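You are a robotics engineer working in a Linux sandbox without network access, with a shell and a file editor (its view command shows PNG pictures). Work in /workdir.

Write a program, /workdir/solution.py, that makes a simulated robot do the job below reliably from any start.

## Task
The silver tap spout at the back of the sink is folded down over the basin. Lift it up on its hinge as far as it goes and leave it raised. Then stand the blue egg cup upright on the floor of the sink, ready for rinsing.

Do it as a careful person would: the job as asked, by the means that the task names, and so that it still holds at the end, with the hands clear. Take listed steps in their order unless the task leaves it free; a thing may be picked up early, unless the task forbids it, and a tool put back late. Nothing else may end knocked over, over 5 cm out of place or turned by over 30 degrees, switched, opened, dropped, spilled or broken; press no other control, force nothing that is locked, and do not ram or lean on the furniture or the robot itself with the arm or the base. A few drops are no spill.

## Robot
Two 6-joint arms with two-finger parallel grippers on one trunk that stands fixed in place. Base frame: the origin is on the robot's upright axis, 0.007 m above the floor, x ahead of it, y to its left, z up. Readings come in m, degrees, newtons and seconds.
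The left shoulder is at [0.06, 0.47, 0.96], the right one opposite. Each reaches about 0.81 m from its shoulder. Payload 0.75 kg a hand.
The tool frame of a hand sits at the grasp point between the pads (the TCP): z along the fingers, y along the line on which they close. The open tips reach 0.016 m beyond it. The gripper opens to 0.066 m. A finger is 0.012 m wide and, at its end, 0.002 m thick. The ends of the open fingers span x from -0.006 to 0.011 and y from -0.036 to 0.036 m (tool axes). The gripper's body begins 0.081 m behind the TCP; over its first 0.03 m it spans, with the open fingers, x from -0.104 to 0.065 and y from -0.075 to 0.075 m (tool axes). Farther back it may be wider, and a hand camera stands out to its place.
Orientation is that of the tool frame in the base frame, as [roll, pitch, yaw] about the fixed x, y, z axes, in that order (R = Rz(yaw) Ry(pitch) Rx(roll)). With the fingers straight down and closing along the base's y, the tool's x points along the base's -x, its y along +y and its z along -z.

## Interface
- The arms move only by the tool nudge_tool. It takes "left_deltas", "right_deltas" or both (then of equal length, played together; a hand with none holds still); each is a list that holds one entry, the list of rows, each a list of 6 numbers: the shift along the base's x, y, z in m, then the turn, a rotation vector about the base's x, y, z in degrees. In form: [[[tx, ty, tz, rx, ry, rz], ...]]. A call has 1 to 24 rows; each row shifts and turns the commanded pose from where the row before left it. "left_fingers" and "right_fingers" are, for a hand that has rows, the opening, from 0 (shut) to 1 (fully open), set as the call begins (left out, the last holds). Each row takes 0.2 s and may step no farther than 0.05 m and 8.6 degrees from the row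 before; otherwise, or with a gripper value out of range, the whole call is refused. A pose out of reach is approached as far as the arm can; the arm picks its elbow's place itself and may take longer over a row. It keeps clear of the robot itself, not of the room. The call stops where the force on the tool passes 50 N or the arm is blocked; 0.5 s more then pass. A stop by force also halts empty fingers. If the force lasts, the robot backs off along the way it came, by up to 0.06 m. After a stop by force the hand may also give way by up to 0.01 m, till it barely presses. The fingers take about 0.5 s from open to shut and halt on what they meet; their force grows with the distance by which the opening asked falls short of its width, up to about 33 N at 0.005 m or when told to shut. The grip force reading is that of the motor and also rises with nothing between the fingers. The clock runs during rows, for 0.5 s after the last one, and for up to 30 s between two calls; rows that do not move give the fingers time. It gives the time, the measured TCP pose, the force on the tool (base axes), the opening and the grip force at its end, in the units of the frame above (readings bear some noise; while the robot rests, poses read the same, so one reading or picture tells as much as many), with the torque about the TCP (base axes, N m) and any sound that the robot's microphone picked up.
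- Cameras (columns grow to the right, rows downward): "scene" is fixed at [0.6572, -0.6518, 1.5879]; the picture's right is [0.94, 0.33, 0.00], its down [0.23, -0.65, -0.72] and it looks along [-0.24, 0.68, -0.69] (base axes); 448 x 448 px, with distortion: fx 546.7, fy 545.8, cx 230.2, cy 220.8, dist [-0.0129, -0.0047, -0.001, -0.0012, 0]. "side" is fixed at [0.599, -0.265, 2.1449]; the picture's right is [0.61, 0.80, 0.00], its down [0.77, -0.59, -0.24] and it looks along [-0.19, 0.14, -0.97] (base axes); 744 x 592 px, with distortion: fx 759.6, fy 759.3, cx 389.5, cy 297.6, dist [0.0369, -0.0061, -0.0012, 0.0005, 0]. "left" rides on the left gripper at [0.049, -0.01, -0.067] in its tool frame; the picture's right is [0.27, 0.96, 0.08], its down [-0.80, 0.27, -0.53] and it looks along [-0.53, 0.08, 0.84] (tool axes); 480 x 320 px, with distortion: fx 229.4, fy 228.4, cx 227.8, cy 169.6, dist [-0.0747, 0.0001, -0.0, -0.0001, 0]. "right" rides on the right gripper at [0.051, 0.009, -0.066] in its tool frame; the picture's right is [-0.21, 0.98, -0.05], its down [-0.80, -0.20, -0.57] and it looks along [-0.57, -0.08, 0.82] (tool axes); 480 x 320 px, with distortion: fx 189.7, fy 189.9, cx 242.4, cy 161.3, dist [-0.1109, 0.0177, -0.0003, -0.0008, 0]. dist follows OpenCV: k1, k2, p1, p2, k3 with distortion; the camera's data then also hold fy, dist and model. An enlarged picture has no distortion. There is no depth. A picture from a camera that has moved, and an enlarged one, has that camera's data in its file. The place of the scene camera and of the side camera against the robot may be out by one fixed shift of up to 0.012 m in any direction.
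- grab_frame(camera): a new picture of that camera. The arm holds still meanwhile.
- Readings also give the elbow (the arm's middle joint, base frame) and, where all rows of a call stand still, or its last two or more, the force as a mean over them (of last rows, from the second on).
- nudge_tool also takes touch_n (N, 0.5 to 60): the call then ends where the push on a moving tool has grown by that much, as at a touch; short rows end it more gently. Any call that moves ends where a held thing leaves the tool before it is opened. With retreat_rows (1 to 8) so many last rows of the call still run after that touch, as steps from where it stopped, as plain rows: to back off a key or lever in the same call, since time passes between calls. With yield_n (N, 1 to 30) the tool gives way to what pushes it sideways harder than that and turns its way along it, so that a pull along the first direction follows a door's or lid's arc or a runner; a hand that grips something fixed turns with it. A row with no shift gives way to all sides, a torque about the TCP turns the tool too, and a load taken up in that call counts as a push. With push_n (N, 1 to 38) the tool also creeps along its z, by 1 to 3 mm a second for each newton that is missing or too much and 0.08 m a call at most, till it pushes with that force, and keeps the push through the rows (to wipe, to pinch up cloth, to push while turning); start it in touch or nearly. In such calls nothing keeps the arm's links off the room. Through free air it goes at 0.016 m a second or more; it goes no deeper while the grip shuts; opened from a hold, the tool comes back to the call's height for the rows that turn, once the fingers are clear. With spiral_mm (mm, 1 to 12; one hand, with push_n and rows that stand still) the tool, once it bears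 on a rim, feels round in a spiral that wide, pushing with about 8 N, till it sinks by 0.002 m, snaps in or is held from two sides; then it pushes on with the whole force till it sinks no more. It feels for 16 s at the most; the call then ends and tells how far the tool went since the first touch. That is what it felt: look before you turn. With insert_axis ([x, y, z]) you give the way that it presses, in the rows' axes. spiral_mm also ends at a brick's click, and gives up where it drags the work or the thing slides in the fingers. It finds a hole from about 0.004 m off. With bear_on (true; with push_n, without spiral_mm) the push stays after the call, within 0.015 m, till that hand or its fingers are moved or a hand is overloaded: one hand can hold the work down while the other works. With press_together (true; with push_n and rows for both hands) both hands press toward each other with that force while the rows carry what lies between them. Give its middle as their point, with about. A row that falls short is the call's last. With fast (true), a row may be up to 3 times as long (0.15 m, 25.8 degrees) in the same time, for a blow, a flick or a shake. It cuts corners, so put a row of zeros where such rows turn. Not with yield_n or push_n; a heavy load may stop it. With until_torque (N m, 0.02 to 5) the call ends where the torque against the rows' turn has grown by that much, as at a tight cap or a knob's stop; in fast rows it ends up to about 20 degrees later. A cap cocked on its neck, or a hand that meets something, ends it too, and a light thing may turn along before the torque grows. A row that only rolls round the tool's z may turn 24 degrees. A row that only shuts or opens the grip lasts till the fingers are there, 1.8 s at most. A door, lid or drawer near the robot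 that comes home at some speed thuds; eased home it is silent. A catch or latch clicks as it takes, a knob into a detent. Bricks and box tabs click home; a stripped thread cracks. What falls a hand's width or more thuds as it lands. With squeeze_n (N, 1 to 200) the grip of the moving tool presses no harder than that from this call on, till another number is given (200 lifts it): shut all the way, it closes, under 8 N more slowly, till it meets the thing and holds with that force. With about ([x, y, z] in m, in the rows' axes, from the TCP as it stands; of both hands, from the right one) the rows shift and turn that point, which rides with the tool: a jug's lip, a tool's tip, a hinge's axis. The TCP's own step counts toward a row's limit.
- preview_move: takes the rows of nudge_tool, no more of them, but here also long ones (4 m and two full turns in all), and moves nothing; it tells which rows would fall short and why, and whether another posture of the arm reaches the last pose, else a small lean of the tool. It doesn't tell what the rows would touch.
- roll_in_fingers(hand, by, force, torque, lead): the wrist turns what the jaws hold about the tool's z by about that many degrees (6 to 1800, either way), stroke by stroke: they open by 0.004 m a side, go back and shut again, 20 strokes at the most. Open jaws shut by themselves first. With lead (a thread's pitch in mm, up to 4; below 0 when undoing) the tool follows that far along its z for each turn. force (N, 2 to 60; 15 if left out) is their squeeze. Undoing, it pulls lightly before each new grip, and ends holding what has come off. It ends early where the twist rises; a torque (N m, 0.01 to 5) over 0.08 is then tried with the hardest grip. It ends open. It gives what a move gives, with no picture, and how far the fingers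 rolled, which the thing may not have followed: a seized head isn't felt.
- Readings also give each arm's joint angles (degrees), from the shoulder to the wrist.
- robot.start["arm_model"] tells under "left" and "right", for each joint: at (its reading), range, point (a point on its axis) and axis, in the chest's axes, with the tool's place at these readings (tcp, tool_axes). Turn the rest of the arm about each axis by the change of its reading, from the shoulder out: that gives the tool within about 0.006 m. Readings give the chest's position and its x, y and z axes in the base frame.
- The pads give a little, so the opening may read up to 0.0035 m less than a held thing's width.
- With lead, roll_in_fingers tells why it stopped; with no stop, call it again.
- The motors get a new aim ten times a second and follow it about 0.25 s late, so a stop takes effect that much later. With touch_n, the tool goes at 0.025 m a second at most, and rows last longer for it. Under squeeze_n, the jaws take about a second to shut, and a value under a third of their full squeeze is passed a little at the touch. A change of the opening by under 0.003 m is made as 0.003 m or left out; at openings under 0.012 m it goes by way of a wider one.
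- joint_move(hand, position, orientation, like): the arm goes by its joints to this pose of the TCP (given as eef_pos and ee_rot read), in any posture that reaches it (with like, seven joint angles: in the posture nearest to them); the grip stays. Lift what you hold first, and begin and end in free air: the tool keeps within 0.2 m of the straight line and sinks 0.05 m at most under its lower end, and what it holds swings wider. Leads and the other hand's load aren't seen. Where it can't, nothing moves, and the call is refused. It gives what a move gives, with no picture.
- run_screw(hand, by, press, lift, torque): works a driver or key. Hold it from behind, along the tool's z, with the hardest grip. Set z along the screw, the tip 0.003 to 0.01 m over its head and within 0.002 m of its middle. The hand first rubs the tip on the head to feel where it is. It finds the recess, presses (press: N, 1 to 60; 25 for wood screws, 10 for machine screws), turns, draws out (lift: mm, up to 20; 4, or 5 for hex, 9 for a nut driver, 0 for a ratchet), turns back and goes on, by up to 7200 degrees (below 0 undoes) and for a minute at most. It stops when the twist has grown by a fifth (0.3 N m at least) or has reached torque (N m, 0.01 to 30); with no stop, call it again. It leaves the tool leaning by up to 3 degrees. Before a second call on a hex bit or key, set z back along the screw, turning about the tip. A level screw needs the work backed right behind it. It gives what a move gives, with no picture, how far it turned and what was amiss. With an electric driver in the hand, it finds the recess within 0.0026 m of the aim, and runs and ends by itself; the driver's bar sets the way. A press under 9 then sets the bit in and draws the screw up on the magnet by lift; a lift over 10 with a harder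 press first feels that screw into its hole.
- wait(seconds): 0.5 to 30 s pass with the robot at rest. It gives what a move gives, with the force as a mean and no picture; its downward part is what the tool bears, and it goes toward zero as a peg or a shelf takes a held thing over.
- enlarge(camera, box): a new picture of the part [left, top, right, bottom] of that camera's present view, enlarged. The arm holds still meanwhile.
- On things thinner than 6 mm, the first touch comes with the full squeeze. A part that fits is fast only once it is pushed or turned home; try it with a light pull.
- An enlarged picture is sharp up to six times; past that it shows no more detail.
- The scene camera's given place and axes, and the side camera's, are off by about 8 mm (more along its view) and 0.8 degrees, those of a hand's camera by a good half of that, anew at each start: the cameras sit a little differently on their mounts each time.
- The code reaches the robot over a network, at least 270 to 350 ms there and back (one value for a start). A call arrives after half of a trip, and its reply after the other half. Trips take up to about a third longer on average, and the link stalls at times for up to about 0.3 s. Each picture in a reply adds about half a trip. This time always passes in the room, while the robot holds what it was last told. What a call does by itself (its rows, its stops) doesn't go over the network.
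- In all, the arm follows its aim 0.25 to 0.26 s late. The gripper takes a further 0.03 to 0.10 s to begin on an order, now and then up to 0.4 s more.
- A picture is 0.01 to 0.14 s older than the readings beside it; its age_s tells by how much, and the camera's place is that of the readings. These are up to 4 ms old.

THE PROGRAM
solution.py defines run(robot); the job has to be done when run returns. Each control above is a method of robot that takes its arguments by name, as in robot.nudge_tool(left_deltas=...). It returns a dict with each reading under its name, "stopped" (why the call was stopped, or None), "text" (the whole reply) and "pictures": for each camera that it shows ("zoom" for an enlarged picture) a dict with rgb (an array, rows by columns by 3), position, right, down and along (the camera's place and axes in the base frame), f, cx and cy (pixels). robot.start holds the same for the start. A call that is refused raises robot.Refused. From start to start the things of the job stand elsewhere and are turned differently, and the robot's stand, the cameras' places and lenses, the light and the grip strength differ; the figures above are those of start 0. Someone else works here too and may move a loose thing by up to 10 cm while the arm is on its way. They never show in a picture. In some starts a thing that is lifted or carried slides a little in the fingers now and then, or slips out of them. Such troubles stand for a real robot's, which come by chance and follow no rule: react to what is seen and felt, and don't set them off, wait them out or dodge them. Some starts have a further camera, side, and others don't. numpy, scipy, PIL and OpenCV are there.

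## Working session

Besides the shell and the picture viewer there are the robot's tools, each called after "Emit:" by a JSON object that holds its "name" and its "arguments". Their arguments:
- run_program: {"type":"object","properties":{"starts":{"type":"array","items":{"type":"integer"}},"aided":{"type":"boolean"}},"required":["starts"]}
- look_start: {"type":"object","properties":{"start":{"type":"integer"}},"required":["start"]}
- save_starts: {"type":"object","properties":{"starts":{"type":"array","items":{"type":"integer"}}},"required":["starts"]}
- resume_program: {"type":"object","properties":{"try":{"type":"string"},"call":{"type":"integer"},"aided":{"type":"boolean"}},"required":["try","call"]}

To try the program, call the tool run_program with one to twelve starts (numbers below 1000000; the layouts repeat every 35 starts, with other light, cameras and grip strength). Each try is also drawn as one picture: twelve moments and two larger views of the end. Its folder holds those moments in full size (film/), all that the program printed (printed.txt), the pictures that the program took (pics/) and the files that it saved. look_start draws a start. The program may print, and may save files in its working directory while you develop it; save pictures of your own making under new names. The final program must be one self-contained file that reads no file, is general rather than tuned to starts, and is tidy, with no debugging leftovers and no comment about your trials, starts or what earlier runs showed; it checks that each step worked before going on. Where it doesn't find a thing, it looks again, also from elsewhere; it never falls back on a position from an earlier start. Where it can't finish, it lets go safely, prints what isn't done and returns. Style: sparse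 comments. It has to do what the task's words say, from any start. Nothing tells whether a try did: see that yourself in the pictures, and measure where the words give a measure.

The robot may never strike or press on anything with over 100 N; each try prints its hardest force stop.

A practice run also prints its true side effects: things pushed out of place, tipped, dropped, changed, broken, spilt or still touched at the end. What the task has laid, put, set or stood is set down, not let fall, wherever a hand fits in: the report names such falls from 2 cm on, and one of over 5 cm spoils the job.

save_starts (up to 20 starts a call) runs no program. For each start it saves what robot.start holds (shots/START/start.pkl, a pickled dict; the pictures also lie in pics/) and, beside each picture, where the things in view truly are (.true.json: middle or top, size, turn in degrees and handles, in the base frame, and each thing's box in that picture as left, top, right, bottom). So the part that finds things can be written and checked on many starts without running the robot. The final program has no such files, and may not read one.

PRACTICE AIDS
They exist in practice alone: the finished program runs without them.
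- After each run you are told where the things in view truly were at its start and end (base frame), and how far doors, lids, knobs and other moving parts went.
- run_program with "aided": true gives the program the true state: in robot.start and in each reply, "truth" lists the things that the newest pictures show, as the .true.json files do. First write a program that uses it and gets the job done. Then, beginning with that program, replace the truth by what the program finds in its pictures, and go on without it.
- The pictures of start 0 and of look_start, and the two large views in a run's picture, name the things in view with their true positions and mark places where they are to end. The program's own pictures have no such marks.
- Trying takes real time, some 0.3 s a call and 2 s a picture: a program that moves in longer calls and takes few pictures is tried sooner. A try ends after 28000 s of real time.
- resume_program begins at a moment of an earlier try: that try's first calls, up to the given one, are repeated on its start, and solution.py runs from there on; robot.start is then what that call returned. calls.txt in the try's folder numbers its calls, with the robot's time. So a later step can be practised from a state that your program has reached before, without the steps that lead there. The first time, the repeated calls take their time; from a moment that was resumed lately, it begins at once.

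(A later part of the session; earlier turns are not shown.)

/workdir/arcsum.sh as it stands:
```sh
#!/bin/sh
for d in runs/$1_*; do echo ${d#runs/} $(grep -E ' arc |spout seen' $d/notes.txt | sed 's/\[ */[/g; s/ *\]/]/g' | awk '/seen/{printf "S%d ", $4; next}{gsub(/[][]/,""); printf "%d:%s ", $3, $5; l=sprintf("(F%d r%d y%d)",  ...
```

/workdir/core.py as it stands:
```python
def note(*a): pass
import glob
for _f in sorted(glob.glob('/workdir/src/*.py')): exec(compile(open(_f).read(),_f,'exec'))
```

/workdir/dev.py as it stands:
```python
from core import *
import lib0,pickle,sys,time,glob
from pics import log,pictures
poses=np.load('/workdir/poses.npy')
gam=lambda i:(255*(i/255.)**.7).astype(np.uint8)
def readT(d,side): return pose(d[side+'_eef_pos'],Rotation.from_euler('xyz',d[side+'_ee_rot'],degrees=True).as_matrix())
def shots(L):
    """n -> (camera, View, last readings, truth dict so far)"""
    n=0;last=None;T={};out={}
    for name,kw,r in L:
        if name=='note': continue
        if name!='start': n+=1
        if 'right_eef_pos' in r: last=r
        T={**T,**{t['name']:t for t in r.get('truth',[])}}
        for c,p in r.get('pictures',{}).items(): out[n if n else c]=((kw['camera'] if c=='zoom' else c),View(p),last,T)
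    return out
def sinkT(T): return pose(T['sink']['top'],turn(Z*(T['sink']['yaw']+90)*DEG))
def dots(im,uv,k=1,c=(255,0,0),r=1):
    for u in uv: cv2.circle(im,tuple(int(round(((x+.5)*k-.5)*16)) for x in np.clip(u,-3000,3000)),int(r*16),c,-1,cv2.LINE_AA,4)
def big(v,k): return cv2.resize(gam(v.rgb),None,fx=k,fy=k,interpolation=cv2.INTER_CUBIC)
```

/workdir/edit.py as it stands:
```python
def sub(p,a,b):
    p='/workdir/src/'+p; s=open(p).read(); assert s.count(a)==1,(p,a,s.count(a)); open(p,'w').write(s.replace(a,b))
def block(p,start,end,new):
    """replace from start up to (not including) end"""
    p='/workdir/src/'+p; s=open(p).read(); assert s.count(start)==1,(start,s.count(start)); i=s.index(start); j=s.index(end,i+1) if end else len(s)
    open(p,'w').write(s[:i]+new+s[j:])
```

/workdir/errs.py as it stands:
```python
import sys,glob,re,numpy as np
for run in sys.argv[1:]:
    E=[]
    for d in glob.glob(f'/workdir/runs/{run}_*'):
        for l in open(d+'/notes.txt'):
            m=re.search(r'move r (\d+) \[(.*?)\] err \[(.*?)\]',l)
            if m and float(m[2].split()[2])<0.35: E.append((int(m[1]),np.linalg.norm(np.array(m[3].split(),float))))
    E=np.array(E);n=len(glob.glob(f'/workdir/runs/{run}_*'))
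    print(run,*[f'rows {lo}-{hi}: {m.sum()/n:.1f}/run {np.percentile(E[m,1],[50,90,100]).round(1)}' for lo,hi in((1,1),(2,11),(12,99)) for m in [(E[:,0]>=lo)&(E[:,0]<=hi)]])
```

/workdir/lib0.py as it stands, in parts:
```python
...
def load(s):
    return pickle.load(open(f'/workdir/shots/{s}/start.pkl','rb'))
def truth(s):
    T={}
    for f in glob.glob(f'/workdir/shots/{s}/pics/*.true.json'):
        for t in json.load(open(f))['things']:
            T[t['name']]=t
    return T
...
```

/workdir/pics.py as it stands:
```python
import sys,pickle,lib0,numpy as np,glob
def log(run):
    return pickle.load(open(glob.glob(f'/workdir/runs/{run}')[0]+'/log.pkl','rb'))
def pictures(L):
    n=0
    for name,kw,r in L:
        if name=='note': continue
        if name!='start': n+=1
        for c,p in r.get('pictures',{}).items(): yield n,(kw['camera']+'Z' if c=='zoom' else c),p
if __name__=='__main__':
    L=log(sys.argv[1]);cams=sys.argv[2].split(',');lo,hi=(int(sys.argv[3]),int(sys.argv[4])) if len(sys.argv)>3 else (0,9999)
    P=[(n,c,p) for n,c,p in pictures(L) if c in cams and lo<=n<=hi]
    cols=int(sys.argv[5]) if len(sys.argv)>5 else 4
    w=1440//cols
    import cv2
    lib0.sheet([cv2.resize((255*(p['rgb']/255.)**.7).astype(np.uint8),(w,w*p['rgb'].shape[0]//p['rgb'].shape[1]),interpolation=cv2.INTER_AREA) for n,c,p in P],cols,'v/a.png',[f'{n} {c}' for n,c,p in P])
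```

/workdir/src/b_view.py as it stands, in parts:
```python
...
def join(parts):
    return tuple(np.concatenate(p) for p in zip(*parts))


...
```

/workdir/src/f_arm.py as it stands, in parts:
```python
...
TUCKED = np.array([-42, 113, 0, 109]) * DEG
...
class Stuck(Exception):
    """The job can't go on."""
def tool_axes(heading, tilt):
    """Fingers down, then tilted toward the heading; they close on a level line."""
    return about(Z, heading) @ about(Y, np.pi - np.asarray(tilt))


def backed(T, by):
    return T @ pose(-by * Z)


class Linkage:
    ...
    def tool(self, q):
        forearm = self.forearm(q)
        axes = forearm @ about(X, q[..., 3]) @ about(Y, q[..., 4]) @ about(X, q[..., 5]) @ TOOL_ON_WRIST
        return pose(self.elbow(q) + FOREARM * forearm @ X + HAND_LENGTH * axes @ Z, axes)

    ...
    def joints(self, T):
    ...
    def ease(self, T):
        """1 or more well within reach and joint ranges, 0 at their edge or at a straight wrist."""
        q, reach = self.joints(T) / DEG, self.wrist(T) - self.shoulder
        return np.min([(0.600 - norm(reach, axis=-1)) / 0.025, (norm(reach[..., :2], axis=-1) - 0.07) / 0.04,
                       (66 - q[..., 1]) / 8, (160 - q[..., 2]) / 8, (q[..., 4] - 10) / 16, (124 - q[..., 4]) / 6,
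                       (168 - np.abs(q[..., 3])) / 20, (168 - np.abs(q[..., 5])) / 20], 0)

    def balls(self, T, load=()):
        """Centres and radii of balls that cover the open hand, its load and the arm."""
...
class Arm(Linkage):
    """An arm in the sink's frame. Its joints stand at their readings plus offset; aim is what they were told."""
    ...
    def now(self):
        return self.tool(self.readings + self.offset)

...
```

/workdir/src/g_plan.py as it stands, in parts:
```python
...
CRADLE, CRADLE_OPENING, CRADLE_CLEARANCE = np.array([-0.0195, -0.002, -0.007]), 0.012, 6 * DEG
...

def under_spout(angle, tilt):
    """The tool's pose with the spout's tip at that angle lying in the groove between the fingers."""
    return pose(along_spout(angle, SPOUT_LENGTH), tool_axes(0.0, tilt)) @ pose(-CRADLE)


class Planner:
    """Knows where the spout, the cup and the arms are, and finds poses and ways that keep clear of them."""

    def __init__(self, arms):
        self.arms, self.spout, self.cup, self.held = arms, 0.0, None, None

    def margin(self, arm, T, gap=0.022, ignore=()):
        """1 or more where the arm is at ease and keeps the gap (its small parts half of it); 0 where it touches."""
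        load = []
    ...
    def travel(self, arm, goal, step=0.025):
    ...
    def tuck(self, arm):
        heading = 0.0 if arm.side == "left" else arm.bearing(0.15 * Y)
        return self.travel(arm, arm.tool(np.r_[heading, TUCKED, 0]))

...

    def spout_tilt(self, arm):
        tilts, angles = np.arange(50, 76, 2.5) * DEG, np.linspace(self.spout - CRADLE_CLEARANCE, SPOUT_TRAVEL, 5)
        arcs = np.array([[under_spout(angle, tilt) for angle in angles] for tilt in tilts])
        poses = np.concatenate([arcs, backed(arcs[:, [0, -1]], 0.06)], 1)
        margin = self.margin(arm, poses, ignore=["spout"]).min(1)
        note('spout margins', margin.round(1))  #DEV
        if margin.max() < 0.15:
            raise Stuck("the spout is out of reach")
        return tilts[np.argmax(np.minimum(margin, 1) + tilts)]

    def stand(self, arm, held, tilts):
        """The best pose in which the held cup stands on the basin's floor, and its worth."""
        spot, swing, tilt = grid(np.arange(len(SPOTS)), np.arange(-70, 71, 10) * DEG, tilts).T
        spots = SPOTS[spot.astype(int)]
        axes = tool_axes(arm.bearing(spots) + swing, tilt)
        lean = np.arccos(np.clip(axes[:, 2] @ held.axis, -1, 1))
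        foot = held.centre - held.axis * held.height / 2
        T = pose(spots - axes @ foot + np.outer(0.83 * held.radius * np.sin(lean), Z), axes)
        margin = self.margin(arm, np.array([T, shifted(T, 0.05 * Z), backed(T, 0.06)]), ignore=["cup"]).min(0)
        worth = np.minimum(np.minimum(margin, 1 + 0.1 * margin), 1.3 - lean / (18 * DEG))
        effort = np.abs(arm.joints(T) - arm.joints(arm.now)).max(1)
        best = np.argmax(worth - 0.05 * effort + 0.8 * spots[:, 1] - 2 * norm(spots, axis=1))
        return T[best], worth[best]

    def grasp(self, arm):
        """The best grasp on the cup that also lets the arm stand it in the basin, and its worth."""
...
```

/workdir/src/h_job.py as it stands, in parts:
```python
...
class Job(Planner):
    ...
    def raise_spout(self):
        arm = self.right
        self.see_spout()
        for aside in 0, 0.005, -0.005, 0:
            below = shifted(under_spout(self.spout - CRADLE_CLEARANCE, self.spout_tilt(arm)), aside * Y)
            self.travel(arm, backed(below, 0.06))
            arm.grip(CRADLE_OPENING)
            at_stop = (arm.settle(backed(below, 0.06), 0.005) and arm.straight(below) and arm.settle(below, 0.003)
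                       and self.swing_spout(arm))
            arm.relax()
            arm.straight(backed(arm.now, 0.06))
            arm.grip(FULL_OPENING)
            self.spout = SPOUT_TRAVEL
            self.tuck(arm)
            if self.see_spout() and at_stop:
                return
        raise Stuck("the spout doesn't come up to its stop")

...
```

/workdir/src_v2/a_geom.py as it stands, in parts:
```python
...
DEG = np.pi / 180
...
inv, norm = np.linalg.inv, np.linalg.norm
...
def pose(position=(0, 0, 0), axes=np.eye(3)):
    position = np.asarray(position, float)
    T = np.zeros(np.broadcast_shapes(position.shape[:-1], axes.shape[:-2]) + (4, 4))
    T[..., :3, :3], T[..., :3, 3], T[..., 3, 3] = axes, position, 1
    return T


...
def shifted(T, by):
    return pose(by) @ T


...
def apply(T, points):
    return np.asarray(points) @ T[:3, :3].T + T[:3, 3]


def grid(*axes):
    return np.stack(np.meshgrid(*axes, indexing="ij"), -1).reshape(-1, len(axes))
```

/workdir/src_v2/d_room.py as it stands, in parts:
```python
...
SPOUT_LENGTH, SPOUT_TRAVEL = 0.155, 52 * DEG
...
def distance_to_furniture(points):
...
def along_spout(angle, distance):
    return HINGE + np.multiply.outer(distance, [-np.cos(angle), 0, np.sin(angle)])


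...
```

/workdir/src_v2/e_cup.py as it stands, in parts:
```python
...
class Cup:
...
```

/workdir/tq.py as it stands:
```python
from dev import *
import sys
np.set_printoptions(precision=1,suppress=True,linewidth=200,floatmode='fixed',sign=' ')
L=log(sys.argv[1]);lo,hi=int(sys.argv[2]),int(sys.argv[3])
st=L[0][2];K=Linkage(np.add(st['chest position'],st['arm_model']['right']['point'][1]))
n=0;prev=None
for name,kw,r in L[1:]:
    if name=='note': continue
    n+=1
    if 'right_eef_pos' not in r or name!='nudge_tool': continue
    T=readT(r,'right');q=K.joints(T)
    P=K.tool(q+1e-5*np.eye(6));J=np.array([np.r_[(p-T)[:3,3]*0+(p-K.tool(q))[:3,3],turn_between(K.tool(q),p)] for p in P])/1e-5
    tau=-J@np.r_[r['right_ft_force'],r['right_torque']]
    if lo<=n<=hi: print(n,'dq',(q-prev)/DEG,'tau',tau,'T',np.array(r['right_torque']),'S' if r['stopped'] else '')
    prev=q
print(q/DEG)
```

Emit:
{"name": "run_program", "arguments": {"starts": [22,7,14,26,25,27,28,29]}}

```text
start 22: the program ran to its end; ended at 169 s after 96 calls; force stops 7, the hardest at 50 N; side effects: none; picture: runs/016_start22/film.png
truly, at the start (base frame, m): tap spout middle [0.673, -0.114, 0.888], turned to 52.0 degrees (shut 0.0, open 52.0); egg cup middle [0.376, 0.16, 0.894], turned -87.0 degrees; sink top [0.548, -0.087, 0.748], turned -88.0 degrees; right igniter button middle [0.446, 0.302, 0.861], slid to -0.0 (shut 0.0, open 0.003); right hob knob middle [0.427, 0.336, 0.861], turned to 0.0 degrees (shut 0.0, open 150.0); sink plug middle [0.559, -0.092, 0.757], turned -113.0 degrees; plug chain middle [0.632, -0.135, 0.772]; cutlery drawer middle [0.495, -0.101, 0.667], slid to 0.0 (shut 0.0, open 0.31); hand shower middle [0.706, 0.052, 0.916], turned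 -88.0 degrees
truly, at the end (base frame, m): tap spout middle [0.708, -0.112, 0.962], turned to 0.0 degrees (shut 0.0, open 52.0); egg cup middle [0.551, -0.024, 0.778], turned -103.0 degrees; sink top [0.548, -0.087, 0.748], turned -88.0 degrees; left hob knob middle [0.42, 0.511, 0.861], turned to 0.0 degrees (shut 0.0, open 150.0); left igniter button middle [0.436, 0.548, 0.861], slid to -0.0 (shut 0.0, open 0.003); right hob knob middle [0.427, 0.336, 0.861], turned to 0.0 degrees (shut 0.0, open 150.0); right igniter button middle [0.446, 0.302, 0.861], slid to -0.0 (shut 0.0, open 0.003); wire clip middle [0.522, 0.491, 0.858], turned -88.0 degrees; pan support middle [0.574, 0.43, 0.886], turned -88.0 degrees
truly, parts that move: tap spout turns from 0 (shut) to 52 (open) degrees: 52 at the start, 0 to 52 on the way, 0 at the end; right igniter button slides from 0 (shut) to 3 (open) mm: -0 at the start, -0 to -0 on the way, -0 at the end; right hob knob turns from 0 (shut) to 150 (open) degrees: 0 at the start, 0 to 0 on the way, 0 at the end; cutlery drawer slides from 0 (shut) to 310 (open) mm: 0 at the start, 0 to 0 on the way, 0 at the end; left hob knob turns from 0 (shut) to 150 (open) degrees: 0 at the start, 0 to 0 on the way, 0 at the end; left igniter button slides from 0 (shut) to 3 (open) mm: -0 at the start, -0 to -0 on the way, -0 at the end; tap knob turns from 0 (shut) to 90 (open) degrees: -0 at the start, -0 to -0 on the way, -0 at the end; shower valve knob turns from 0 (shut) to 90 (open) degrees: 0 at the start, 0 to 0 on the way, 0 at the end
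Done: the spout is raised and the egg cup stands in the sink.

start 7: the program ran to its end; ended at 130 s after 80 calls; force stops 0; side effects: none; picture: runs/016_start7/film.png
truly, at the start (base frame, m): tap spout middle [0.653, -0.201, 0.898], turned to 52.0 degrees (shut 0.0, open 52.0); egg cup middle [0.366, 0.061, 0.903], turned -78.0 degrees; sink top [0.53, -0.167, 0.758], turned -91.0 degrees; right igniter button middle [0.453, 0.228, 0.871], slid to -0.0 (shut 0.0, open 0.003); right hob knob middle [0.436, 0.264, 0.871], turned to 0.0 degrees (shut 0.0, open 150.0); sink plug middle [0.541, -0.172, 0.766], turned -116.0 degrees; plug chain middle [0.612, -0.221, 0.782]; tap knob middle [0.743, -0.274, 0.901], turned to -0.0 degrees (shut 0.0, open 90.0); hand shower middle [0.696, -0.037, 0.925], turned -91.0 degrees; cutlery drawer middle [0.476, -0.178, 0.677], slid to 0.0 (shut 0.0, open 0.31)
truly, at the end (base frame, m): tap spout middle [0.688, -0.202, 0.972], turned to 0.0 degrees (shut 0.0, open 52.0); egg cup middle [0.532, -0.107, 0.787], turned -72.0 degrees; sink top [0.53, -0.167, 0.758], turned -91.0 degrees; left hob knob middle [0.439, 0.439, 0.871], turned to 0.0 degrees (shut 0.0, open 150.0); left igniter button middle [0.458, 0.474, 0.871], slid to -0.0 (shut 0.0, open 0.003); right hob knob middle [0.436, 0.264, 0.871], turned to 0.0 degrees (shut 0.0, open 150.0); wire clip middle [0.54, 0.411, 0.867], turned -91.0 degrees; right igniter button middle [0.453, 0.228, 0.871], slid to -0.0 (shut 0.0, open 0.003)
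truly, parts that move: tap spout turns from 0 (shut) to 52 (open) degrees: 52 at the start, -0 to 52 on the way, 0 at the end; right igniter button slides from 0 (shut) to 3 (open) mm: -0 at the start, -0 to -0 on the way, -0 at the end; right hob knob turns from 0 (shut) to 150 (open) degrees: 0 at the start, 0 to 0 on the way, 0 at the end; tap knob turns from 0 (shut) to 90 (open) degrees: -0 at the start, -0 to -0 on the way, -0 at the end; cutlery drawer slides from 0 (shut) to 310 (open) mm: 0 at the start, 0 to 0 on the way, 0 at the end; left hob knob turns from 0 (shut) to 150 (open) degrees: 0 at the start, 0 to 0 on the way, 0 at the end; left igniter button slides from 0 (shut) to 3 (open) mm: -0 at the start, -0 to -0 on the way, -0 at the end; shower valve knob turns from 0 (shut) to 90 (open) degrees: 0 at the start, 0 to 0 on the way, 0 at the end
Done: the spout is raised and the egg cup stands in the sink.

start 14: the program ran to its end; ended at 134 s after 80 calls; force stops 0; side effects: none; picture: runs/016_start14/film.png
truly, at the start (base frame, m): tap spout middle [0.598, -0.35, 0.885], turned to 52.0 degrees (shut 0.0, open 52.0); egg cup middle [0.354, -0.056, 0.891], turned 91.0 degrees; sink top [0.479, -0.307, 0.745], turned -95.0 degrees; left igniter button middle [0.454, 0.338, 0.858], slid to -0.0 (shut 0.0, open 0.003); left hob knob middle [0.432, 0.304, 0.858], turned to 0.0 degrees (shut 0.0, open 150.0); draining board middle [0.603, 0.581, 0.866], turned -95.0 degrees; wire clip middle [0.531, 0.27, 0.854], turned -95.0 degrees; pan support middle [0.574, 0.203, 0.883], turned -95.0 degrees; right hob knob middle [0.416, 0.13, 0.858], turned to 0.0 degrees (shut 0.0, open 150.0); right igniter button middle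 [0.43, 0.093, 0.858], slid to -0.0 (shut 0.0, open 0.003)
truly, at the end (base frame, m): tap spout middle [0.633, -0.353, 0.959], turned to 0.0 degrees (shut 0.0, open 52.0); egg cup middle [0.488, -0.246, 0.775], turned 126.0 degrees; sink top [0.479, -0.307, 0.745], turned -95.0 degrees; left hob knob middle [0.432, 0.304, 0.858], turned to 0.0 degrees (shut 0.0, open 150.0); left igniter button middle [0.454, 0.338, 0.858], slid to -0.0 (shut 0.0, open 0.003)
truly, parts that move: tap spout turns from 0 (shut) to 52 (open) degrees: 52 at the start, -0 to 52 on the way, 0 at the end; left igniter button slides from 0 (shut) to 3 (open) mm: -0 at the start, -0 to -0 on the way, -0 at the end; left hob knob turns from 0 (shut) to 150 (open) degrees: 0 at the start, 0 to 0 on the way, 0 at the end; right hob knob turns from 0 (shut) to 150 (open) degrees: 0 at the start, 0 to 0 on the way, 0 at the end; right igniter button slides from 0 (shut) to 3 (open) mm: -0 at the start, -0 to -0 on the way, -0 at the end; cutlery drawer slides from 0 (shut) to 310 (open) mm: 0 at the start, 0 to 0 on the way, 0 at the end; tap knob turns from 0 (shut) to 90 (open) degrees: -0 at the start, -0 to -0 on the way, -0 at the end; shower valve knob turns from 0 (shut) to 90 (open) degrees: 0 at the start, 0 to 0 on the way, 0 at the end
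Done: the spout is raised and the egg cup stands in the sink.

start 26: the program ran to its end; ended at 28 s after 15 calls; force stops 0; side effects: none; picture: runs/016_start26/film.png
truly, at the start (base frame, m): tap spout middle [0.593, -0.448, 0.896], turned to 52.0 degrees (shut 0.0, open 52.0); egg cup middle [0.307, -0.183, 0.901], turned -4.0 degrees; sink top [0.474, -0.403, 0.756], turned -97.0 degrees; left hob knob middle [0.44, 0.209, 0.869], turned to 0.0 degrees (shut 0.0, open 150.0); hand shower middle [0.652, -0.289, 0.923], turned -97.0 degrees; draining board middle [0.615, 0.483, 0.877], turned -96.0 degrees; tap knob middle [0.676, -0.529, 0.898], turned to -0.0 degrees (shut 0.0, open 90.0); plug chain middle [0.545, -0.469, 0.78]; sink plug middle [0.485, -0.409, 0.764], turned -122.0 degrees
truly, at the end (base frame, m): tap spout middle [0.593, -0.448, 0.896], turned to 52.0 degrees (shut 0.0, open 52.0); egg cup middle [0.307, -0.183, 0.901], turned -4.0 degrees; sink top [0.474, -0.403, 0.756], turned -97.0 degrees; right igniter button middle [0.434, -0.002, 0.869], slid to -0.0 (shut 0.0, open 0.003); right hob knob middle [0.42, 0.035, 0.869], turned to 0.0 degrees (shut 0.0, open 150.0); hand shower middle [0.652, -0.289, 0.923], turned -97.0 degrees; sink plug middle [0.485, -0.409, 0.764], turned -122.0 degrees; cutlery drawer middle [0.42, -0.408, 0.675], slid to 0.0 (shut 0.0, open 0.31); pan support middle [0.58, 0.105, 0.894], turned -97.0 degrees; left hob knob middle [0.44, 0.209, 0.869], turned to 0.0 degrees (shut 0.0, open 150.0); plug chain middle [0.545, -0.469, 0.78]
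truly, parts that move: tap spout turns from 0 (shut) to 52 (open) degrees: 52 at the start, 52 to 52 on the way, 52 at the end; left hob knob turns from 0 (shut) to 150 (open) degrees: 0 at the start, 0 to 0 on the way, 0 at the end; tap knob turns from 0 (shut) to 90 (open) degrees: -0 at the start, -0 to -0 on the way, -0 at the end; right igniter button slides from 0 (shut) to 3 (open) mm: -0 at the start, -0 to -0 on the way, -0 at the end; right hob knob turns from 0 (shut) to 150 (open) degrees: 0 at the start, 0 to 0 on the way, 0 at the end; cutlery drawer slides from 0 (shut) to 310 (open) mm: 0 at the start, 0 to 0 on the way, 0 at the end; shower valve knob turns from 0 (shut) to 90 (open) degrees: 0 at the start, 0 to 0 on the way, 0 at the end
Not done: raise the spout and stand the egg cup in the sink, because the spout is out of reach.

start 25: the program ran to its end; ended at 130 s after 77 calls; force stops 0; side effects: none; picture: runs/016_start25/film.png
truly, at the start (base frame, m): tap spout middle [0.662, -0.202, 0.898], turned to 52.0 degrees (shut 0.0, open 52.0); egg cup middle [0.395, 0.057, 0.906], turned -126.0 degrees; sink top [0.537, -0.183, 0.758], turned -84.0 degrees; right igniter button middle [0.412, 0.199, 0.871], slid to -0.0 (shut 0.0, open 0.003); right hob knob middle [0.39, 0.233, 0.871], turned to 0.0 degrees (shut 0.0, open 150.0); pan support middle [0.532, 0.335, 0.896], turned -84.0 degrees; left hob knob middle [0.373, 0.407, 0.871], turned to 0.0 degrees (shut 0.0, open 150.0); hand shower middle [0.686, -0.034, 0.926], turned -84.0 degrees; wire clip middle [0.476, 0.392, 0.868], turned -84.0 degrees; sink plug middle [0.548, -0.187, 0.767], turned -109.0 degrees
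truly, at the end (base frame, m): tap spout middle [0.697, -0.199, 0.972], turned to 0.0 degrees (shut 0.0, open 52.0); egg cup middle [0.538, -0.124, 0.79], turned -112.0 degrees; sink top [0.537, -0.183, 0.758], turned -84.0 degrees; left hob knob middle [0.373, 0.407, 0.871], turned to 0.0 degrees (shut 0.0, open 150.0); left igniter button middle [0.387, 0.444, 0.871], slid to -0.0 (shut 0.0, open 0.003); wire clip middle [0.476, 0.392, 0.868], turned -84.0 degrees; right hob knob middle [0.39, 0.233, 0.871], turned to 0.0 degrees (shut 0.0, open 150.0); pan support middle [0.532, 0.335, 0.896], turned -84.0 degrees; right igniter button middle [0.412, 0.199, 0.871], slid to -0.0 (shut 0.0, open 0.003)
truly, parts that move: tap spout turns from 0 (shut) to 52 (open) degrees: 52 at the start, -0 to 52 on the way, 0 at the end; right igniter button slides from 0 (shut) to 3 (open) mm: -0 at the start, -0 to -0 on the way, -0 at the end; right hob knob turns from 0 (shut) to 150 (open) degrees: 0 at the start, 0 to 0 on the way, 0 at the end; left hob knob turns from 0 (shut) to 150 (open) degrees: 0 at the start, 0 to 0 on the way, 0 at the end; left igniter button slides from 0 (shut) to 3 (open) mm: -0 at the start, -0 to -0 on the way, -0 at the end; cutlery drawer slides from 0 (shut) to 310 (open) mm: 0 at the start, 0 to 0 on the way, 0 at the end; shower valve knob turns from 0 (shut) to 90 (open) degrees: 0 at the start, 0 to 0 on the way, 0 at the end; tap knob turns from 0 (shut) to 90 (open) degrees: -0 at the start, -0 to -0 on the way, -0 at the end
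Done: the spout is raised and the egg cup stands in the sink.

start 27: the program ran to its end; ended at 126 s after 78 calls; force stops 0; side effects: none; picture: runs/016_start27/film.png
truly, at the start (base frame, m): tap spout middle [0.696, -0.197, 0.9], turned to 52.0 degrees (shut 0.0, open 52.0); egg cup middle [0.383, 0.025, 0.907], turned 66.0 degrees; sink top [0.57, -0.175, 0.76], turned -86.0 degrees; right igniter button middle [0.454, 0.21, 0.872], slid to -0.0 (shut 0.0, open 0.003); right hob knob middle [0.433, 0.244, 0.873], turned to 0.0 degrees (shut 0.0, open 150.0); sink plug middle [0.582, -0.179, 0.768], turned -111.0 degrees; plug chain middle [0.652, -0.226, 0.784]; left hob knob middle [0.42, 0.419, 0.873], turned to 0.0 degrees (shut 0.0, open 150.0); tap knob middle [0.792, -0.26, 0.902], turned to -0.0 degrees (shut 0.0, open 90.0); pan support middle [0.577, 0.343, 0.898], turned -86.0 degrees
truly, at the end (base frame, m): tap spout middle [0.731, -0.194, 0.974], turned to 0.0 degrees (shut 0.0, open 52.0); egg cup middle [0.568, -0.093, 0.791], turned 75.0 degrees; sink top [0.57, -0.175, 0.76], turned -86.0 degrees; left hob knob middle [0.42, 0.419, 0.873], turned to 0.0 degrees (shut 0.0, open 150.0); left igniter button middle [0.435, 0.456, 0.872], slid to -0.0 (shut 0.0, open 0.003); right hob knob middle [0.433, 0.244, 0.873], turned to 0.0 degrees (shut 0.0, open 150.0); wire clip middle [0.522, 0.402, 0.869], turned -86.0 degrees; right igniter button middle [0.454, 0.21, 0.872], slid to -0.0 (shut 0.0, open 0.003)
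truly, parts that move: tap spout turns from 0 (shut) to 52 (open) degrees: 52 at the start, -0 to 52 on the way, 0 at the end; right igniter button slides from 0 (shut) to 3 (open) mm: -0 at the start, -0 to -0 on the way, -0 at the end; right hob knob turns from 0 (shut) to 150 (open) degrees: 0 at the start, 0 to 0 on the way, 0 at the end; left hob knob turns from 0 (shut) to 150 (open) degrees: 0 at the start, 0 to 0 on the way, 0 at the end; tap knob turns from 0 (shut) to 90 (open) degrees: -0 at the start, -0 to -0 on the way, -0 at the end; left igniter button slides from 0 (shut) to 3 (open) mm: -0 at the start, -0 to -0 on the way, -0 at the end; cutlery drawer slides from 0 (shut) to 310 (open) mm: 0 at the start, 0 to 0 on the way, 0 at the end; shower valve knob turns from 0 (shut) to 90 (open) degrees: 0 at the start, 0 to 0 on the way, 0 at the end
Done: the spout is raised and the egg cup stands in the sink.

start 28: the program ran to its end; ended at 138 s after 83 calls; force stops 0; side effects: none; picture: runs/016_start28/film.png
truly, at the start (base frame, m): tap spout middle [0.672, -0.231, 0.898], turned to 52.0 degrees (shut 0.0, open 52.0); egg cup middle [0.478, 0.063, 0.904], turned 53.0 degrees; sink top [0.551, -0.19, 0.758], turned -95.0 degrees; right igniter button middle [0.498, 0.209, 0.87], slid to -0.0 (shut 0.0, open 0.003); right hob knob middle [0.483, 0.246, 0.871], turned to 0.0 degrees (shut 0.0, open 150.0)
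truly, at the end (base frame, m): tap spout middle [0.707, -0.234, 0.972], turned to 0.0 degrees (shut 0.0, open 52.0); egg cup middle [0.54, -0.104, 0.788], turned 69.0 degrees; sink top [0.551, -0.19, 0.758], turned -95.0 degrees; left hob knob middle [0.497, 0.42, 0.871], turned to 0.0 degrees (shut 0.0, open 150.0); left igniter button middle [0.518, 0.454, 0.87], slid to -0.0 (shut 0.0, open 0.003); right hob knob middle [0.483, 0.246, 0.871], turned to 0.0 degrees (shut 0.0, open 150.0)
truly, parts that move: tap spout turns from 0 (shut) to 52 (open) degrees: 52 at the start, -0 to 52 on the way, 0 at the end; right igniter button slides from 0 (shut) to 3 (open) mm: -0 at the start, -0 to -0 on the way, -0 at the end; right hob knob turns from 0 (shut) to 150 (open) degrees: 0 at the start, 0 to 0 on the way, 0 at the end; left hob knob turns from 0 (shut) to 150 (open) degrees: 0 at the start, 0 to 0 on the way, 0 at the end; left igniter button slides from 0 (shut) to 3 (open) mm: -0 at the start, -0 to -0 on the way, -0 at the end; cutlery drawer slides from 0 (shut) to 310 (open) mm: 0 at the start, 0 to 0 on the way, 0 at the end; tap knob turns from 0 (shut) to 90 (open) degrees: -0 at the start, -0 to -0 on the way, -0 at the end; shower valve knob turns from 0 (shut) to 90 (open) degrees: 0 at the start, 0 to 0 on the way, 0 at the end
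Done: the spout is raised and the egg cup stands in the sink.

start 29: the program ran to its end; ended at 132 s after 77 calls; force stops 0; side effects: none; picture: runs/016_start29/film.png
truly, at the start (base frame, m): tap spout middle [0.616, -0.156, 0.9], turned to 52.0 degrees (shut 0.0, open 52.0); egg cup middle [0.304, 0.091, 0.909], turned -20.0 degrees; sink top [0.491, -0.136, 0.76], turned -85.0 degrees; right igniter button middle [0.369, 0.248, 0.873], slid to -0.0 (shut 0.0, open 0.003); right hob knob middle [0.348, 0.281, 0.873], turned to 0.0 degrees (shut 0.0, open 150.0); sink plug middle [0.502, -0.14, 0.768], turned -110.0 degrees; hand shower middle [0.641, 0.012, 0.927], turned -85.0 degrees; pan support middle [0.49, 0.382, 0.898], turned -85.0 degrees; plug chain middle [0.573, -0.186, 0.784]; left hob knob middle [0.331, 0.455, 0.873], turned to 0.0 degrees (shut 0.0, open 150.0); cutlery drawer middle [0.438, -0.152, 0.679], slid to 0.0 (shut 0.0, open 0.31); wire clip middle [0.434, 0.44, 0.869], turned -85.0 degrees
truly, at the end (base frame, m): tap spout middle [0.651, -0.153, 0.974], turned to 0.0 degrees (shut 0.0, open 52.0); egg cup middle [0.506, -0.069, 0.793], turned -15.0 degrees; sink top [0.491, -0.136, 0.76], turned -85.0 degrees; left hob knob middle [0.331, 0.455, 0.873], turned to 0.0 degrees (shut 0.0, open 150.0); left igniter button middle [0.346, 0.492, 0.873], slid to -0.0 (shut 0.0, open 0.003); wire clip middle [0.434, 0.44, 0.869], turned -85.0 degrees; right hob knob middle [0.348, 0.281, 0.873], turned to 0.0 degrees (shut 0.0, open 150.0); pan support middle [0.49, 0.382, 0.898], turned -85.0 degrees; right igniter button middle [0.369, 0.248, 0.873], slid to -0.0 (shut 0.0, open 0.003)
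truly, parts that move: tap spout turns from 0 (shut) to 52 (open) degrees: 52 at the start, -0 to 52 on the way, 0 at the end; right igniter button slides from 0 (shut) to 3 (open) mm: -0 at the start, -0 to -0 on the way, -0 at the end; right hob knob turns from 0 (shut) to 150 (open) degrees: 0 at the start, 0 to 0 on the way, 0 at the end; left hob knob turns from 0 (shut) to 150 (open) degrees: 0 at the start, 0 to 0 on the way, 0 at the end; cutlery drawer slides from 0 (shut) to 310 (open) mm: 0 at the start, 0 to 0 on the way, 0 at the end; left igniter button slides from 0 (shut) to 3 (open) mm: -0 at the start, -0 to -0 on the way, -0 at the end; tap knob turns from 0 (shut) to 90 (open) degrees: -0 at the start, -0 to -0 on the way, -0 at the end; shower valve knob turns from 0 (shut) to 90 (open) degrees: 0 at the start, 0 to 0 on the way, 0 at the end
Done: the spout is raised and the egg cup stands in the sink.
```

```bash
cd /workdir && ./arcsum.sh 016; python3 errs.py 016; grep -h "spout margins" runs/016*/notes.txt
```

```text
016_start14 S0 -2:2 0:2 2:3 6:4 10:4 15:4 19:4 24:3 29:3 33:2 37:2 42:2 43:2 45:2 46:2 46:1 47:3 48:2 48:4 48:6 48:8 48:11 S53 (F43 r155 y2) | 47.2 47.2 47.2
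[34] ODD { row 2 : the held thing left the tool; the commanded pose is
016_start22 S0 0:2 0:1 0:3 0:5 0:8 1:10 1:12 3:14 6:16 5:17 7:19 7:21 7:23 9:25 10:27 10:29 11:32 13:32 15:32 15:32 17:32 21:32 22:32 26:32 27:32 31:32 35:32 43:32 47:29 47:24 47:26 47:29 47:31 S51 (F10 r151 y1) | 44.7 44.1 44.1 44.1
[28] ODD { row 2 : the arm was blocked (hand on something outside); th
[29] ODD { row 4 : the arm was blocked (hand on something outside); th
[30] ODD { row 4 : the arm was blocked (hand on something outside); th
[31] ODD { row 4 : the arm was blocked (hand on something outside); th
[32] ODD { row 4 : the arm was blocked (hand on something outside); th
[33] ODD { row 4 : the arm was blocked (hand on something outside); th
[34] ODD { row 4 : the force on the tool passed its limit at 50 N (the
[35] ODD { row 4 : the force on the tool passed its limit at 50 N (the
[36] ODD { row 4 : the arm was blocked (hand on something outside); th
[37] ODD { row 4 : the arm was blocked (hand on something outside); th
[38] ODD { row 4 : the arm was blocked (hand on something outside); th
[39] ODD { row 4 : the arm was blocked (hand on something outside); th
[40] ODD { row 4 : the arm was blocked (hand on something outside); th
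[41] ODD { row 4 : the arm was blocked (hand on something outside); th
[42] ODD { row 4 : the force on the tool passed its limit at 50 N (the
[43] ODD { row 4 : the arm was blocked (hand on something outside); th
[44] ODD { row 4 : the arm was blocked (hand on something outside); th
[45] ODD { row 4 : the arm was blocked (hand on something outside); th
[46] ODD { row 4 : the arm was blocked (hand on something outside); th
[47] ODD { row 4 : the arm was blocked (hand on something outside); th
[48] ODD { row 4 : the arm was blocked (hand on something outside); th
[49] ODD { row 2 : the force on the tool passed its limit at 50 N (the
[50] ODD { row 2 : the force on the tool passed its limit at 50 N (the
[51] ODD { row 4 : the force on the tool passed its limit at 50 N (the
[52] ODD { row 4 : the force on the tool passed its limit at 50 N (the
016_start25 S-4 -1:2 1:1 5:2 9:2 13:2 18:2 22:1 24:2 29:3 33:2 36:2 41:2 43:2 44:2 45:2 46:2 47:3 47:3 47:5 S52 (F38 r154 y5) | 39.9 39.6 39.6
[26] ODD { row 2 : the held thing left the tool; the commanded pose is
016_start26 S-4 |
016_start27 S-1 0:2 1:1 5:2 8:2 13:3 18:2 22:2 27:1 31:1 35:1 39:1 42:1 44:1 45:1 46:1 47:1 47:0 48:2 S51 (F41 r153 y3) | 42.2 42.2 42.2
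016_start28 S0 -2:2 0:2 2:3 7:4 12:3 17:3 22:2 27:2 30:1 34:1 39:1 43:1 44:1 45:1 46:0 47:1 47:1 47:3 48:5 48:7 S51 (F41 r151 y1) | 40.4 40.4 40.4
016_start29 S-2 -2:2 1:2 4:2 7:3 10:4 14:4 20:4 26:3 31:2 36:1 42:0 43:0 44:1 45:1 46:2 47:2 48:2 48:3 48:5 48:7 48:10 S51 (F44 r159 y0) | 44.8 44.8 44.8
[28] ODD { row 2 : the held thing left the tool; the commanded pose is
016_start7 S-2 0:2 0:1 2:3 4:4 7:5 10:6 15:6 19:6 24:6 29:5 33:5 37:5 41:5 43:5 45:5 45:4 46:5 47:5 47:6 47:9 S52 (F41 r161 y1) | 42 42 42
016 rows 1-1: 1.6/run [1.8 3.6 4.7] rows 2-11: 6.2/run [2.5 4.3 5.5] rows 12-99: 6.6/run [2.  3.7 5. ]
[15] spout margins [ 0.8  0.8  0.8  0.8  0.7  0.6  0.4  0.3  0.2  0.1 -0. ]
[15] spout margins [0.3 0.5 0.7 0.9 1.1 1.3 1.4 1.4 1.  0.7 0.3]
[15] spout margins [0.7 0.7 0.8 0.8 0.8 0.8 0.8 0.8 0.8 0.7 0.3]
[15] spout margins [ 0.1  0.1  0.1  0.1  0.1 -0.  -0.1 -0.2 -0.2 -0.3 -0.3]
[15] spout margins [0.8 0.8 0.8 0.9 0.9 1.  1.  1.  0.9 0.7 0.3]
[15] spout margins [1.3 1.3 1.3 1.4 1.4 1.5 1.5 1.4 1.  0.7 0.3]
[15] spout margins [1.1 1.1 1.2 1.3 1.3 1.3 1.3 1.3 1.  0.7 0.3]
[15] spout margins [1.2 1.2 1.3 1.4 1.4 1.4 1.4 1.4 1.  0.7 0.3]
```

```bash
cd /workdir; python3 tq.py 016_start22 25 48 | cut -c1-78; grep " arc " runs/016_start22/notes.txt | awk '{printf "%s/%s ", $(NF-1), $NF}'; python3 - <<'E'
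from dev import *
L=[l for l in log('016_start22') if l[0] not in ('note','start')]
print(L[37][2]['text'][:420]);print({k:v for k,v in L[37][2].items() if not k.startswith(('left','right','text','chest'))});print([round(L[i][2]['clock']-L[i-1][2]['clock'],2) for i in range(22,48)])
E
```

```text
25 dq [-0.0 -0.0  0.0 -0.3  0.0  0.6] tau [ -2.1 -11.6  -7.1  -2.0   2.5  -0.2
26 dq [ 0.1  0.0 -0.4  0.3  0.4 -0.2] tau [ -2.5 -17.9 -12.2  -3.1   3.0  -0.0
27 dq [-0.0 -0.1 -0.5  0.5  0.2 -0.2] tau [ -2.7 -18.9 -14.6  -3.8   2.4   0.0
28 dq [-0.2  0.1 -1.6  1.7  0.3 -2.0] tau [-0.7 -1.1 -0.8 -0.1  0.2  0.1] T [-
29 dq [-0.0 -0.0  0.1 -0.1  0.0 -1.1] tau [ 1.0 -0.7 -0.9 -0.2 -0.3  0.1] T [ 
30 dq [-0.1 -0.0 -0.4 -0.1  0.1 -0.1] tau [-0.4 -1.1 -1.1 -0.1  0.1  0.1] T [-
31 dq [-0.1 -0.0  0.1 -0.3 -0.2 -0.4] tau [-0.2 -0.2 -0.4  0.0 -0.3  0.1] T [-
32 dq [ 0.0  0.0 -0.2 -0.2  0.3  0.6] tau [-0.0 -0.3 -0.2  0.0 -0.1  0.0] T [-
33 dq [-0.1  0.0 -1.0  1.1  0.1 -1.5] tau [-0.9  0.1  1.2  0.6  0.8  0.1] T [-
34 dq [-0.1 -0.0  0.1 -0.5  0.0 -0.4] tau [-0.2 -1.1  0.0  0.1  0.5  0.0] T [ 
35 dq [-0.0 -0.1  0.1 -0.1 -0.0 -0.3] tau [ 0.1 -0.2 -0.7 -0.1 -0.4  0.1] T [-
36 dq [-0.1 -0.1 -0.6  0.5  0.1 -0.9] tau [-0.3 -0.3  0.1  0.1 -0.0  0.1] T [-
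37 dq [-0.1 -0.1 -0.5  0.1 -0.1 -0.2] tau [ 0.5 -0.7  0.9  0.3  0.5  0.0] T [-
38 dq [-0.1 -0.1 -0.6  0.5  0.1 -1.3] tau [-1.3 -0.3  1.5  0.5  1.0  0.1] T [-
39 dq [-0.0 -0.2 -0.2  1.2 -0.2 -1.7] tau [-0.2  0.2 -0.1  0.1  0.1  0.0] T [ 
40 dq [-0.2 -0.2 -0.2 -0.1 -0.4 -0.1] tau [-0.4 -0.7  0.2  0.2  0.7  0.0] T [ 
41 dq [-0.2 -0.1 -1.6  0.9  0.2 -1.2] tau [-1.6 -0.3  1.5  0.5  1.2  0.0] T [-
42 dq [-0.3 -0.3  0.0  1.0 -1.1 -2.0] tau [-0.5 -0.7  0.0  0.1  0.7  0.0] T [ 
43 dq [-0.2 -0.1 -1.3  1.0  0.0 -1.5] tau [-0.4  0.1  0.9  0.3  0.5  0.1] T [-
44 dq [-0.2 -0.0 -0.9  1.5 -0.3 -1.9] tau [-0.9 -0.8  0.9  0.3  1.3  0.1] T [ 
45 dq [-0.3 -0.3 -1.0  1.4 -0.3 -1.8] tau [-0.3  0.5  1.1  0.4  0.4  0.1] T [-
46 dq [-0.5 -0.3 -1.1  1.3 -1.0 -2.3] tau [-1.0  0.5  2.6  0.5  1.6 -0.1] T [ 
47 dq [-0.7 -0.4 -2.9  2.9 -1.1 -4.0] tau [-0.0 -0.7  0.3  0.1  0.7  0.0] T [ 
48 dq [-0.4  0.1 -3.0  5.8 -0.1 -6.2] tau [ 0.3 -0.5 -1.3 -0.3 -0.5 -0.0] T [ 
[ 47.1 -41.8 112.6   2.8 109.0  -2.3]
157.6/-0.3 155.3/0.8 156.3/2.0 156.9/2.5 157.1/2.5 157.0/2.6 156.9/2.7 156.1/2.9 155.0/2.9 150.8/2.9 150.7/2.9 149.5/2.9 149.3/2.9 149.1/3.0 147.1/3.0 146.8/3.0 147.0/3.0 145.9/2.7 145.0/3.0 144.2/2.6 144.3/2.9 143.4/2.4 142.5/2.6 141.6/2.8 141.5/2.3 141.1/2.6 142.1/1.7 142.5/1.5 148.3/1.6 152.1/1.1 151.6/1.3 151.6/1.6 151.2/1.5 clock: 69.7
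left_eef_pos: [0.1883, 0.474, 1.117]
left_ee_rot: [179.6, -0.4, -177.6]
left_ft_force: [2.2, 2.3, 0.6]
left_torque: [-0.04, 0.04, -0.08]
left_grip_width: 0.0661
left_grasp_force: 0.0
left_joint angles: [-1.1, -41.7, 0.0, 113.6, -0.4, 108.5, 1.1]
left_elbow: [-0.0951, 0.467, 1.224]
right_eef_pos: [0.6326, -0.1238, 0.9002]
right_ee_rot: [-173.6, 70.4, -174.4]
right_ft_force: [6.6, 6.3, -1.3]
right_torque: [
{'stopped': 'stopped in row 4 (right hand): the arm was blocked (hand on something outside); the commanded pose is now the measured one', 'clock': 69.7, 'stops so far': '11, the hardest at 50 N', 'stopped in row 4 (right hand)': 'the arm was blocked (hand on something outside); the commanded pose is now the measured one', 'pictures': {}}
[1.3, 1.2, 1.2, 1.2, 1.8, 1.6, 2.0, 1.9, 1.9, 1.9, 1.8, 1.8, 1.8, 1.7, 1.8, 1.7, 1.7, 1.7, 1.7, 1.7, 1.8, 1.7, 1.8, 1.7, 1.8, 2.0]
```

```bash
cd /workdir && cat > t.py <<'E'
from edit import *
block('g_plan.py',"def under_spout(angle, tilt):","class Planner",'''def under_spout(angle, axes):
    """The tool's pose with the spout's tip at that angle lying in the groove between the fingers."""
    return pose(along_spout(angle, SPOUT_LENGTH), axes) @ pose(-CRADLE)


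''')
block('g_plan.py',"    def spout_tilt(self, arm):","    def stand(self",'''    def below_spout(self, arm):
        """The best pose from which to lift the spout: nearly level fingers, in line with it where the arm has room."""
        heading, tilt = grid(np.arange(-25, 21, 5) * DEG, np.arange(50, 76, 2.5) * DEG).T
        angles = np.linspace(self.spout - CRADLE_CLEARANCE, SPOUT_TRAVEL, 5)
        arcs = np.array([under_spout(angle, tool_axes(heading, tilt)) for angle in angles])
        margin = self.margin(arm, np.vstack([arcs, backed(arcs[[0, -1]], 0.06)]), ignore=["spout"]).min(0)
        best = np.argmax(np.minimum(margin, 1) + tilt - 3 * heading ** 2)
        note('spout margin', margin[best].round(2), round(heading[best] / DEG), round(tilt[best] / DEG))  #DEV
        if margin[best] < 0.1:
            raise Stuck("the spout is out of reach")
        return arcs[0, best]

''')
sub('h_job.py',"shifted(under_spout(self.spout - CRADLE_CLEARANCE, self.spout_tilt(arm)), aside * Y)","shifted(self.below_spout(arm), aside * Y)")
E
python3 t.py; cat > off.py <<'E'
# offline planner: perfect arms, true sink pose
import core
from dev import *
class Fake:
    def __init__(s,n): s.start=lib0.load(n)
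class Ideal(Arm):
    q=None
    @property
    def readings(s): return Arm.readings.fget(s) if s.q is None else s.q
    def follow(s,path): s.q=s.joints(path[-1])-s.offset; return True
def planner(n):
    r=Fake(n);T=lib0.truth(n);S=sinkT(T);sink=np.r_[S[:3,3],np.arctan2(S[1,0],S[0,0])]
    R,Lf=Ideal(r,'right',sink),Ideal(r,'left',sink);P=Planner([R,Lf])
    P.cup=Cup(pose(np.r_[apply(inv(S),T['egg cup']['centre'])[:2],.147]))
    P.tuck(Lf);P.tuck(R);R.calibrated=Lf.calibrated=True
    return P,R,Lf
E
cat > t.py <<'E'
from off import *
out=[]
core.note=lambda *a: out.append(f'{s}:{a[1]},{a[2]},{a[3]}') if a[0]=='spout margin' else None
for s in range(35):
    P,R,Lf=planner(s); T=P.below_spout(R); P.travel(R,backed(T,.06))
print(*out)
E
python3 t.py
```

```text
Traceback (most recent call last):
  File "/workdir/t.py", line 5, in <module>
    P,R,Lf=planner(s); T=P.below_spout(R); P.travel(R,backed(T,.06))
                                           ~~~~~~~~^^^^^^^^^^^^^^^^^
  File "/workdir/src/g_plan.py", line 70, in travel
    stops = self.route(arm, goal)
  File "/workdir/src/g_plan.py", line 62, in route
    raise Stuck(f"the {arm.side} arm finds no free way")
core.Stuck: the right arm finds no free way
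```

```bash
cd /workdir && cat > t.py <<'E'
from off import *
import multiprocessing as mp
def f(s):
    P,R,Lf=planner(s);P.spout=SPOUT_TRAVEL;c0=P.cup.centre;o=[]
    for dx in (0,.05,.1):
        P.cup=Cup(pose([c0[0]+dx,c0[1] if not dx else .25,.147]))
        w=P.grasp(R)[1]
        o.append(f'{w:.1f}'+(f'/L{P.grasp(Lf)[1]:.1f}' if w<.5 else ''))
    return f'{s}: '+' '.join(o)+';'
print(*mp.Pool(2).map(f,range(35)))
E
time OMP_NUM_THREADS=1 python3 t.py
```

```text
0: 1.1 1.1 1.1; 1: 1.1 1.1 1.1; 2: 1.1 1.1 1.1; 3: 1.1 1.1 0.6; 4: 1.1 1.1 1.0; 5: 1.1 0.6 0.1/L0.6; 6: 1.1 1.1 0.7; 7: 1.1 1.1 1.1; 8: 1.1 1.1 0.8; 9: 1.1 1.0 0.5/L0.4; 10: 1.1 0.8 0.4/L0.4; 11: 1.0 0.6 0.0/L0.1; 12: 1.1 1.0 0.4/L0.4; 13: 1.1 1.0 0.5/L0.4; 14: 1.1 1.1 1.1; 15: 1.1 1.1 0.9; 16: 1.1 1.1 0.7; 17: 1.1 1.1 1.0; 18: 1.1 0.7 0.1/L-1.6; 19: 1.1 1.0 0.7; 20: 1.1 1.1 0.8; 21: 1.1 0.6 -1.0/L-1.3; 22: 0.8 0.6 0.0/L0.4; 23: 1.1 0.9 0.4/L-0.5; 24: 1.1 0.9 0.5/L0.9; 25: 1.1 1.1 0.7; 26: 1.0 1.0 1.1; 27: 1.1 1.1 1.1; 28: 1.1 0.9 0.2/L-1.3; 29: 1.1 1.1 1.1; 30: 1.1 1.1 1.1; 31: 1.1 0.8 -0.0/L0.6; 32: 1.1 1.1 0.6; 33: 1.1 1.1 1.1; 34: 1.1 1.1 0.6;
real	0m20.458s
user	0m35.619s
sys	0m0.904s
```

```bash
cd /workdir && cat > t.py <<'E'
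from off import *
out=[]
core.note=lambda *a: out.append(f'{s}:{a[1]},{a[2]},{a[3]}') if a[0]=='spout margin' else None
for s in range(35):
    P,R,Lf=planner(s); T=P.below_spout(R)
    try: P.travel(R,backed(T,.06))
    except Stuck: 
        G=backed(T,.06);c,r=R.balls(G);print(s,'STUCK',P.margin(R,G,.03),P.margin(R,R.now,.03),np.round(distance_to_furniture(c)-r,3), [round(P.margin(R,shifted(backed(G,b),u*Z),.03),2) for b in (0,.06) for u in (.03,.08,.14,.2)])
print(*out)
E
python3 t.py
```

```text
16 STUCK 0.8506667116757236 1.4292893923661967 [0.087 0.09  0.092 0.081 0.058 0.044 0.097 0.092 0.082 0.073 0.058 0.044 0.11  0.084 0.028 0.026 0.031 0.058 0.084 0.111 0.134 0.118 0.096 0.076 0.07  0.09  0.091 0.099 0.083] [np.float64(1.7), np.float64(2.21), np.float64(2.21), np.float64(2.31), np.float64(0.68), np.float64(2.14), np.float64(2.56), np.float64(2.68)]
24 STUCK 0.8506667116757236 1.4292893923661947 [0.087 0.09  0.092 0.081 0.058 0.044 0.097 0.092 0.082 0.073 0.058 0.044 0.11  0.084 0.028 0.026 0.031 0.058 0.086 0.113 0.134 0.118 0.095 0.073 0.065 0.085 0.088 0.091 0.097] [np.float64(1.7), np.float64(2.22), np.float64(2.28), np.float64(2.37), np.float64(0.68), np.float64(2.14), np.float64(2.63), np.float64(2.74)]
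0:0.97,-5,70 1:1.02,0,70 2:0.99,-5,68 3:1.02,0,70 4:1.02,0,70 5:1.02,0,70 6:1.02,0,70 7:1.02,0,70 8:1.02,0,70 9:1.02,0,70 10:1.02,0,70 11:1.02,0,70 12:1.02,0,70 13:1.02,0,70 14:0.98,-5,60 15:1.02,0,70 16:1.02,0,70 17:1.02,0,70 18:1.02,0,70 19:1.02,0,70 20:1.02,0,70 21:1.02,0,70 22:1.02,0,70 23:1.02,0,70 24:1.02,0,70 25:1.05,-5,70 26:0.93,-10,58 27:1.05,-5,70 28:1.02,0,70 29:1.02,0,70 30:1.0,-5,70 31:1.02,0,70 32:1.05,-5,70 33:1.02,0,70 34:1.02,0,70
```

```bash
cd /workdir && cat > t.py <<'E'
from off import *
np.set_printoptions(precision=1,suppress=True,linewidth=200)
P,arm,Lf=planner(16);goal=backed(P.below_spout(arm),.06)
ends = np.array([arm.now, goal])
detours = np.array([shifted(backed(T, back), up * Z) for T in ends for back in (0, 0.06) for up in (0.03, 0.08, 0.14, 0.2)])
tucked = [np.r_[q[0], TUCKED, q[5]] for q in arm.joints(ends)]
nodes = np.vstack([arm.joints(ends), tucked, arm.joints(detours[arm.ease(detours) > 0.2])])
print((nodes[:4]/DEG).round(),arm.shoulder.round(3).tolist(),arm.now[:3,3].round(3).tolist())
for i in (0,3):
    m=P.margin(arm,arm.tool(np.linspace(nodes[i],nodes,24,axis=1)),.03);print(m.min(1))
print(P.margin(arm,arm.tool(np.linspace(nodes[0],nodes[-1],24)),.03))
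E
python3 t.py
```

```text
[[  47.  -42.  113.   -0.  109.   -0.]
 [  49.   36.   99. -106.   47.  134.]
 [  47.  -42.  113.    0.  109.   -0.]
 [  49.  -42.  113.    0.  109.  134.]] [-0.467, -0.358, 0.198] [-0.381, -0.264, 0.359]
[ 1.4 -0.2  1.4  1.4  1.4  0.2 -0.2 -0.1 -0.   0.1 -0.1  0.   0.1  0.3]
[ 1.4  0.   1.4  1.4  1.4  0.2  0.  -0.  -0.1 -0.1  0.3  0.2  0.1  0.1]
[1.4 1.7 2.1 1.9 1.5 1.1 0.8 0.5 0.3 0.3 0.4 0.7 1.  1.4 1.8 2.2 2.7 3.2 3.4 3.3 3.1 3.  2.8 2.7]
```

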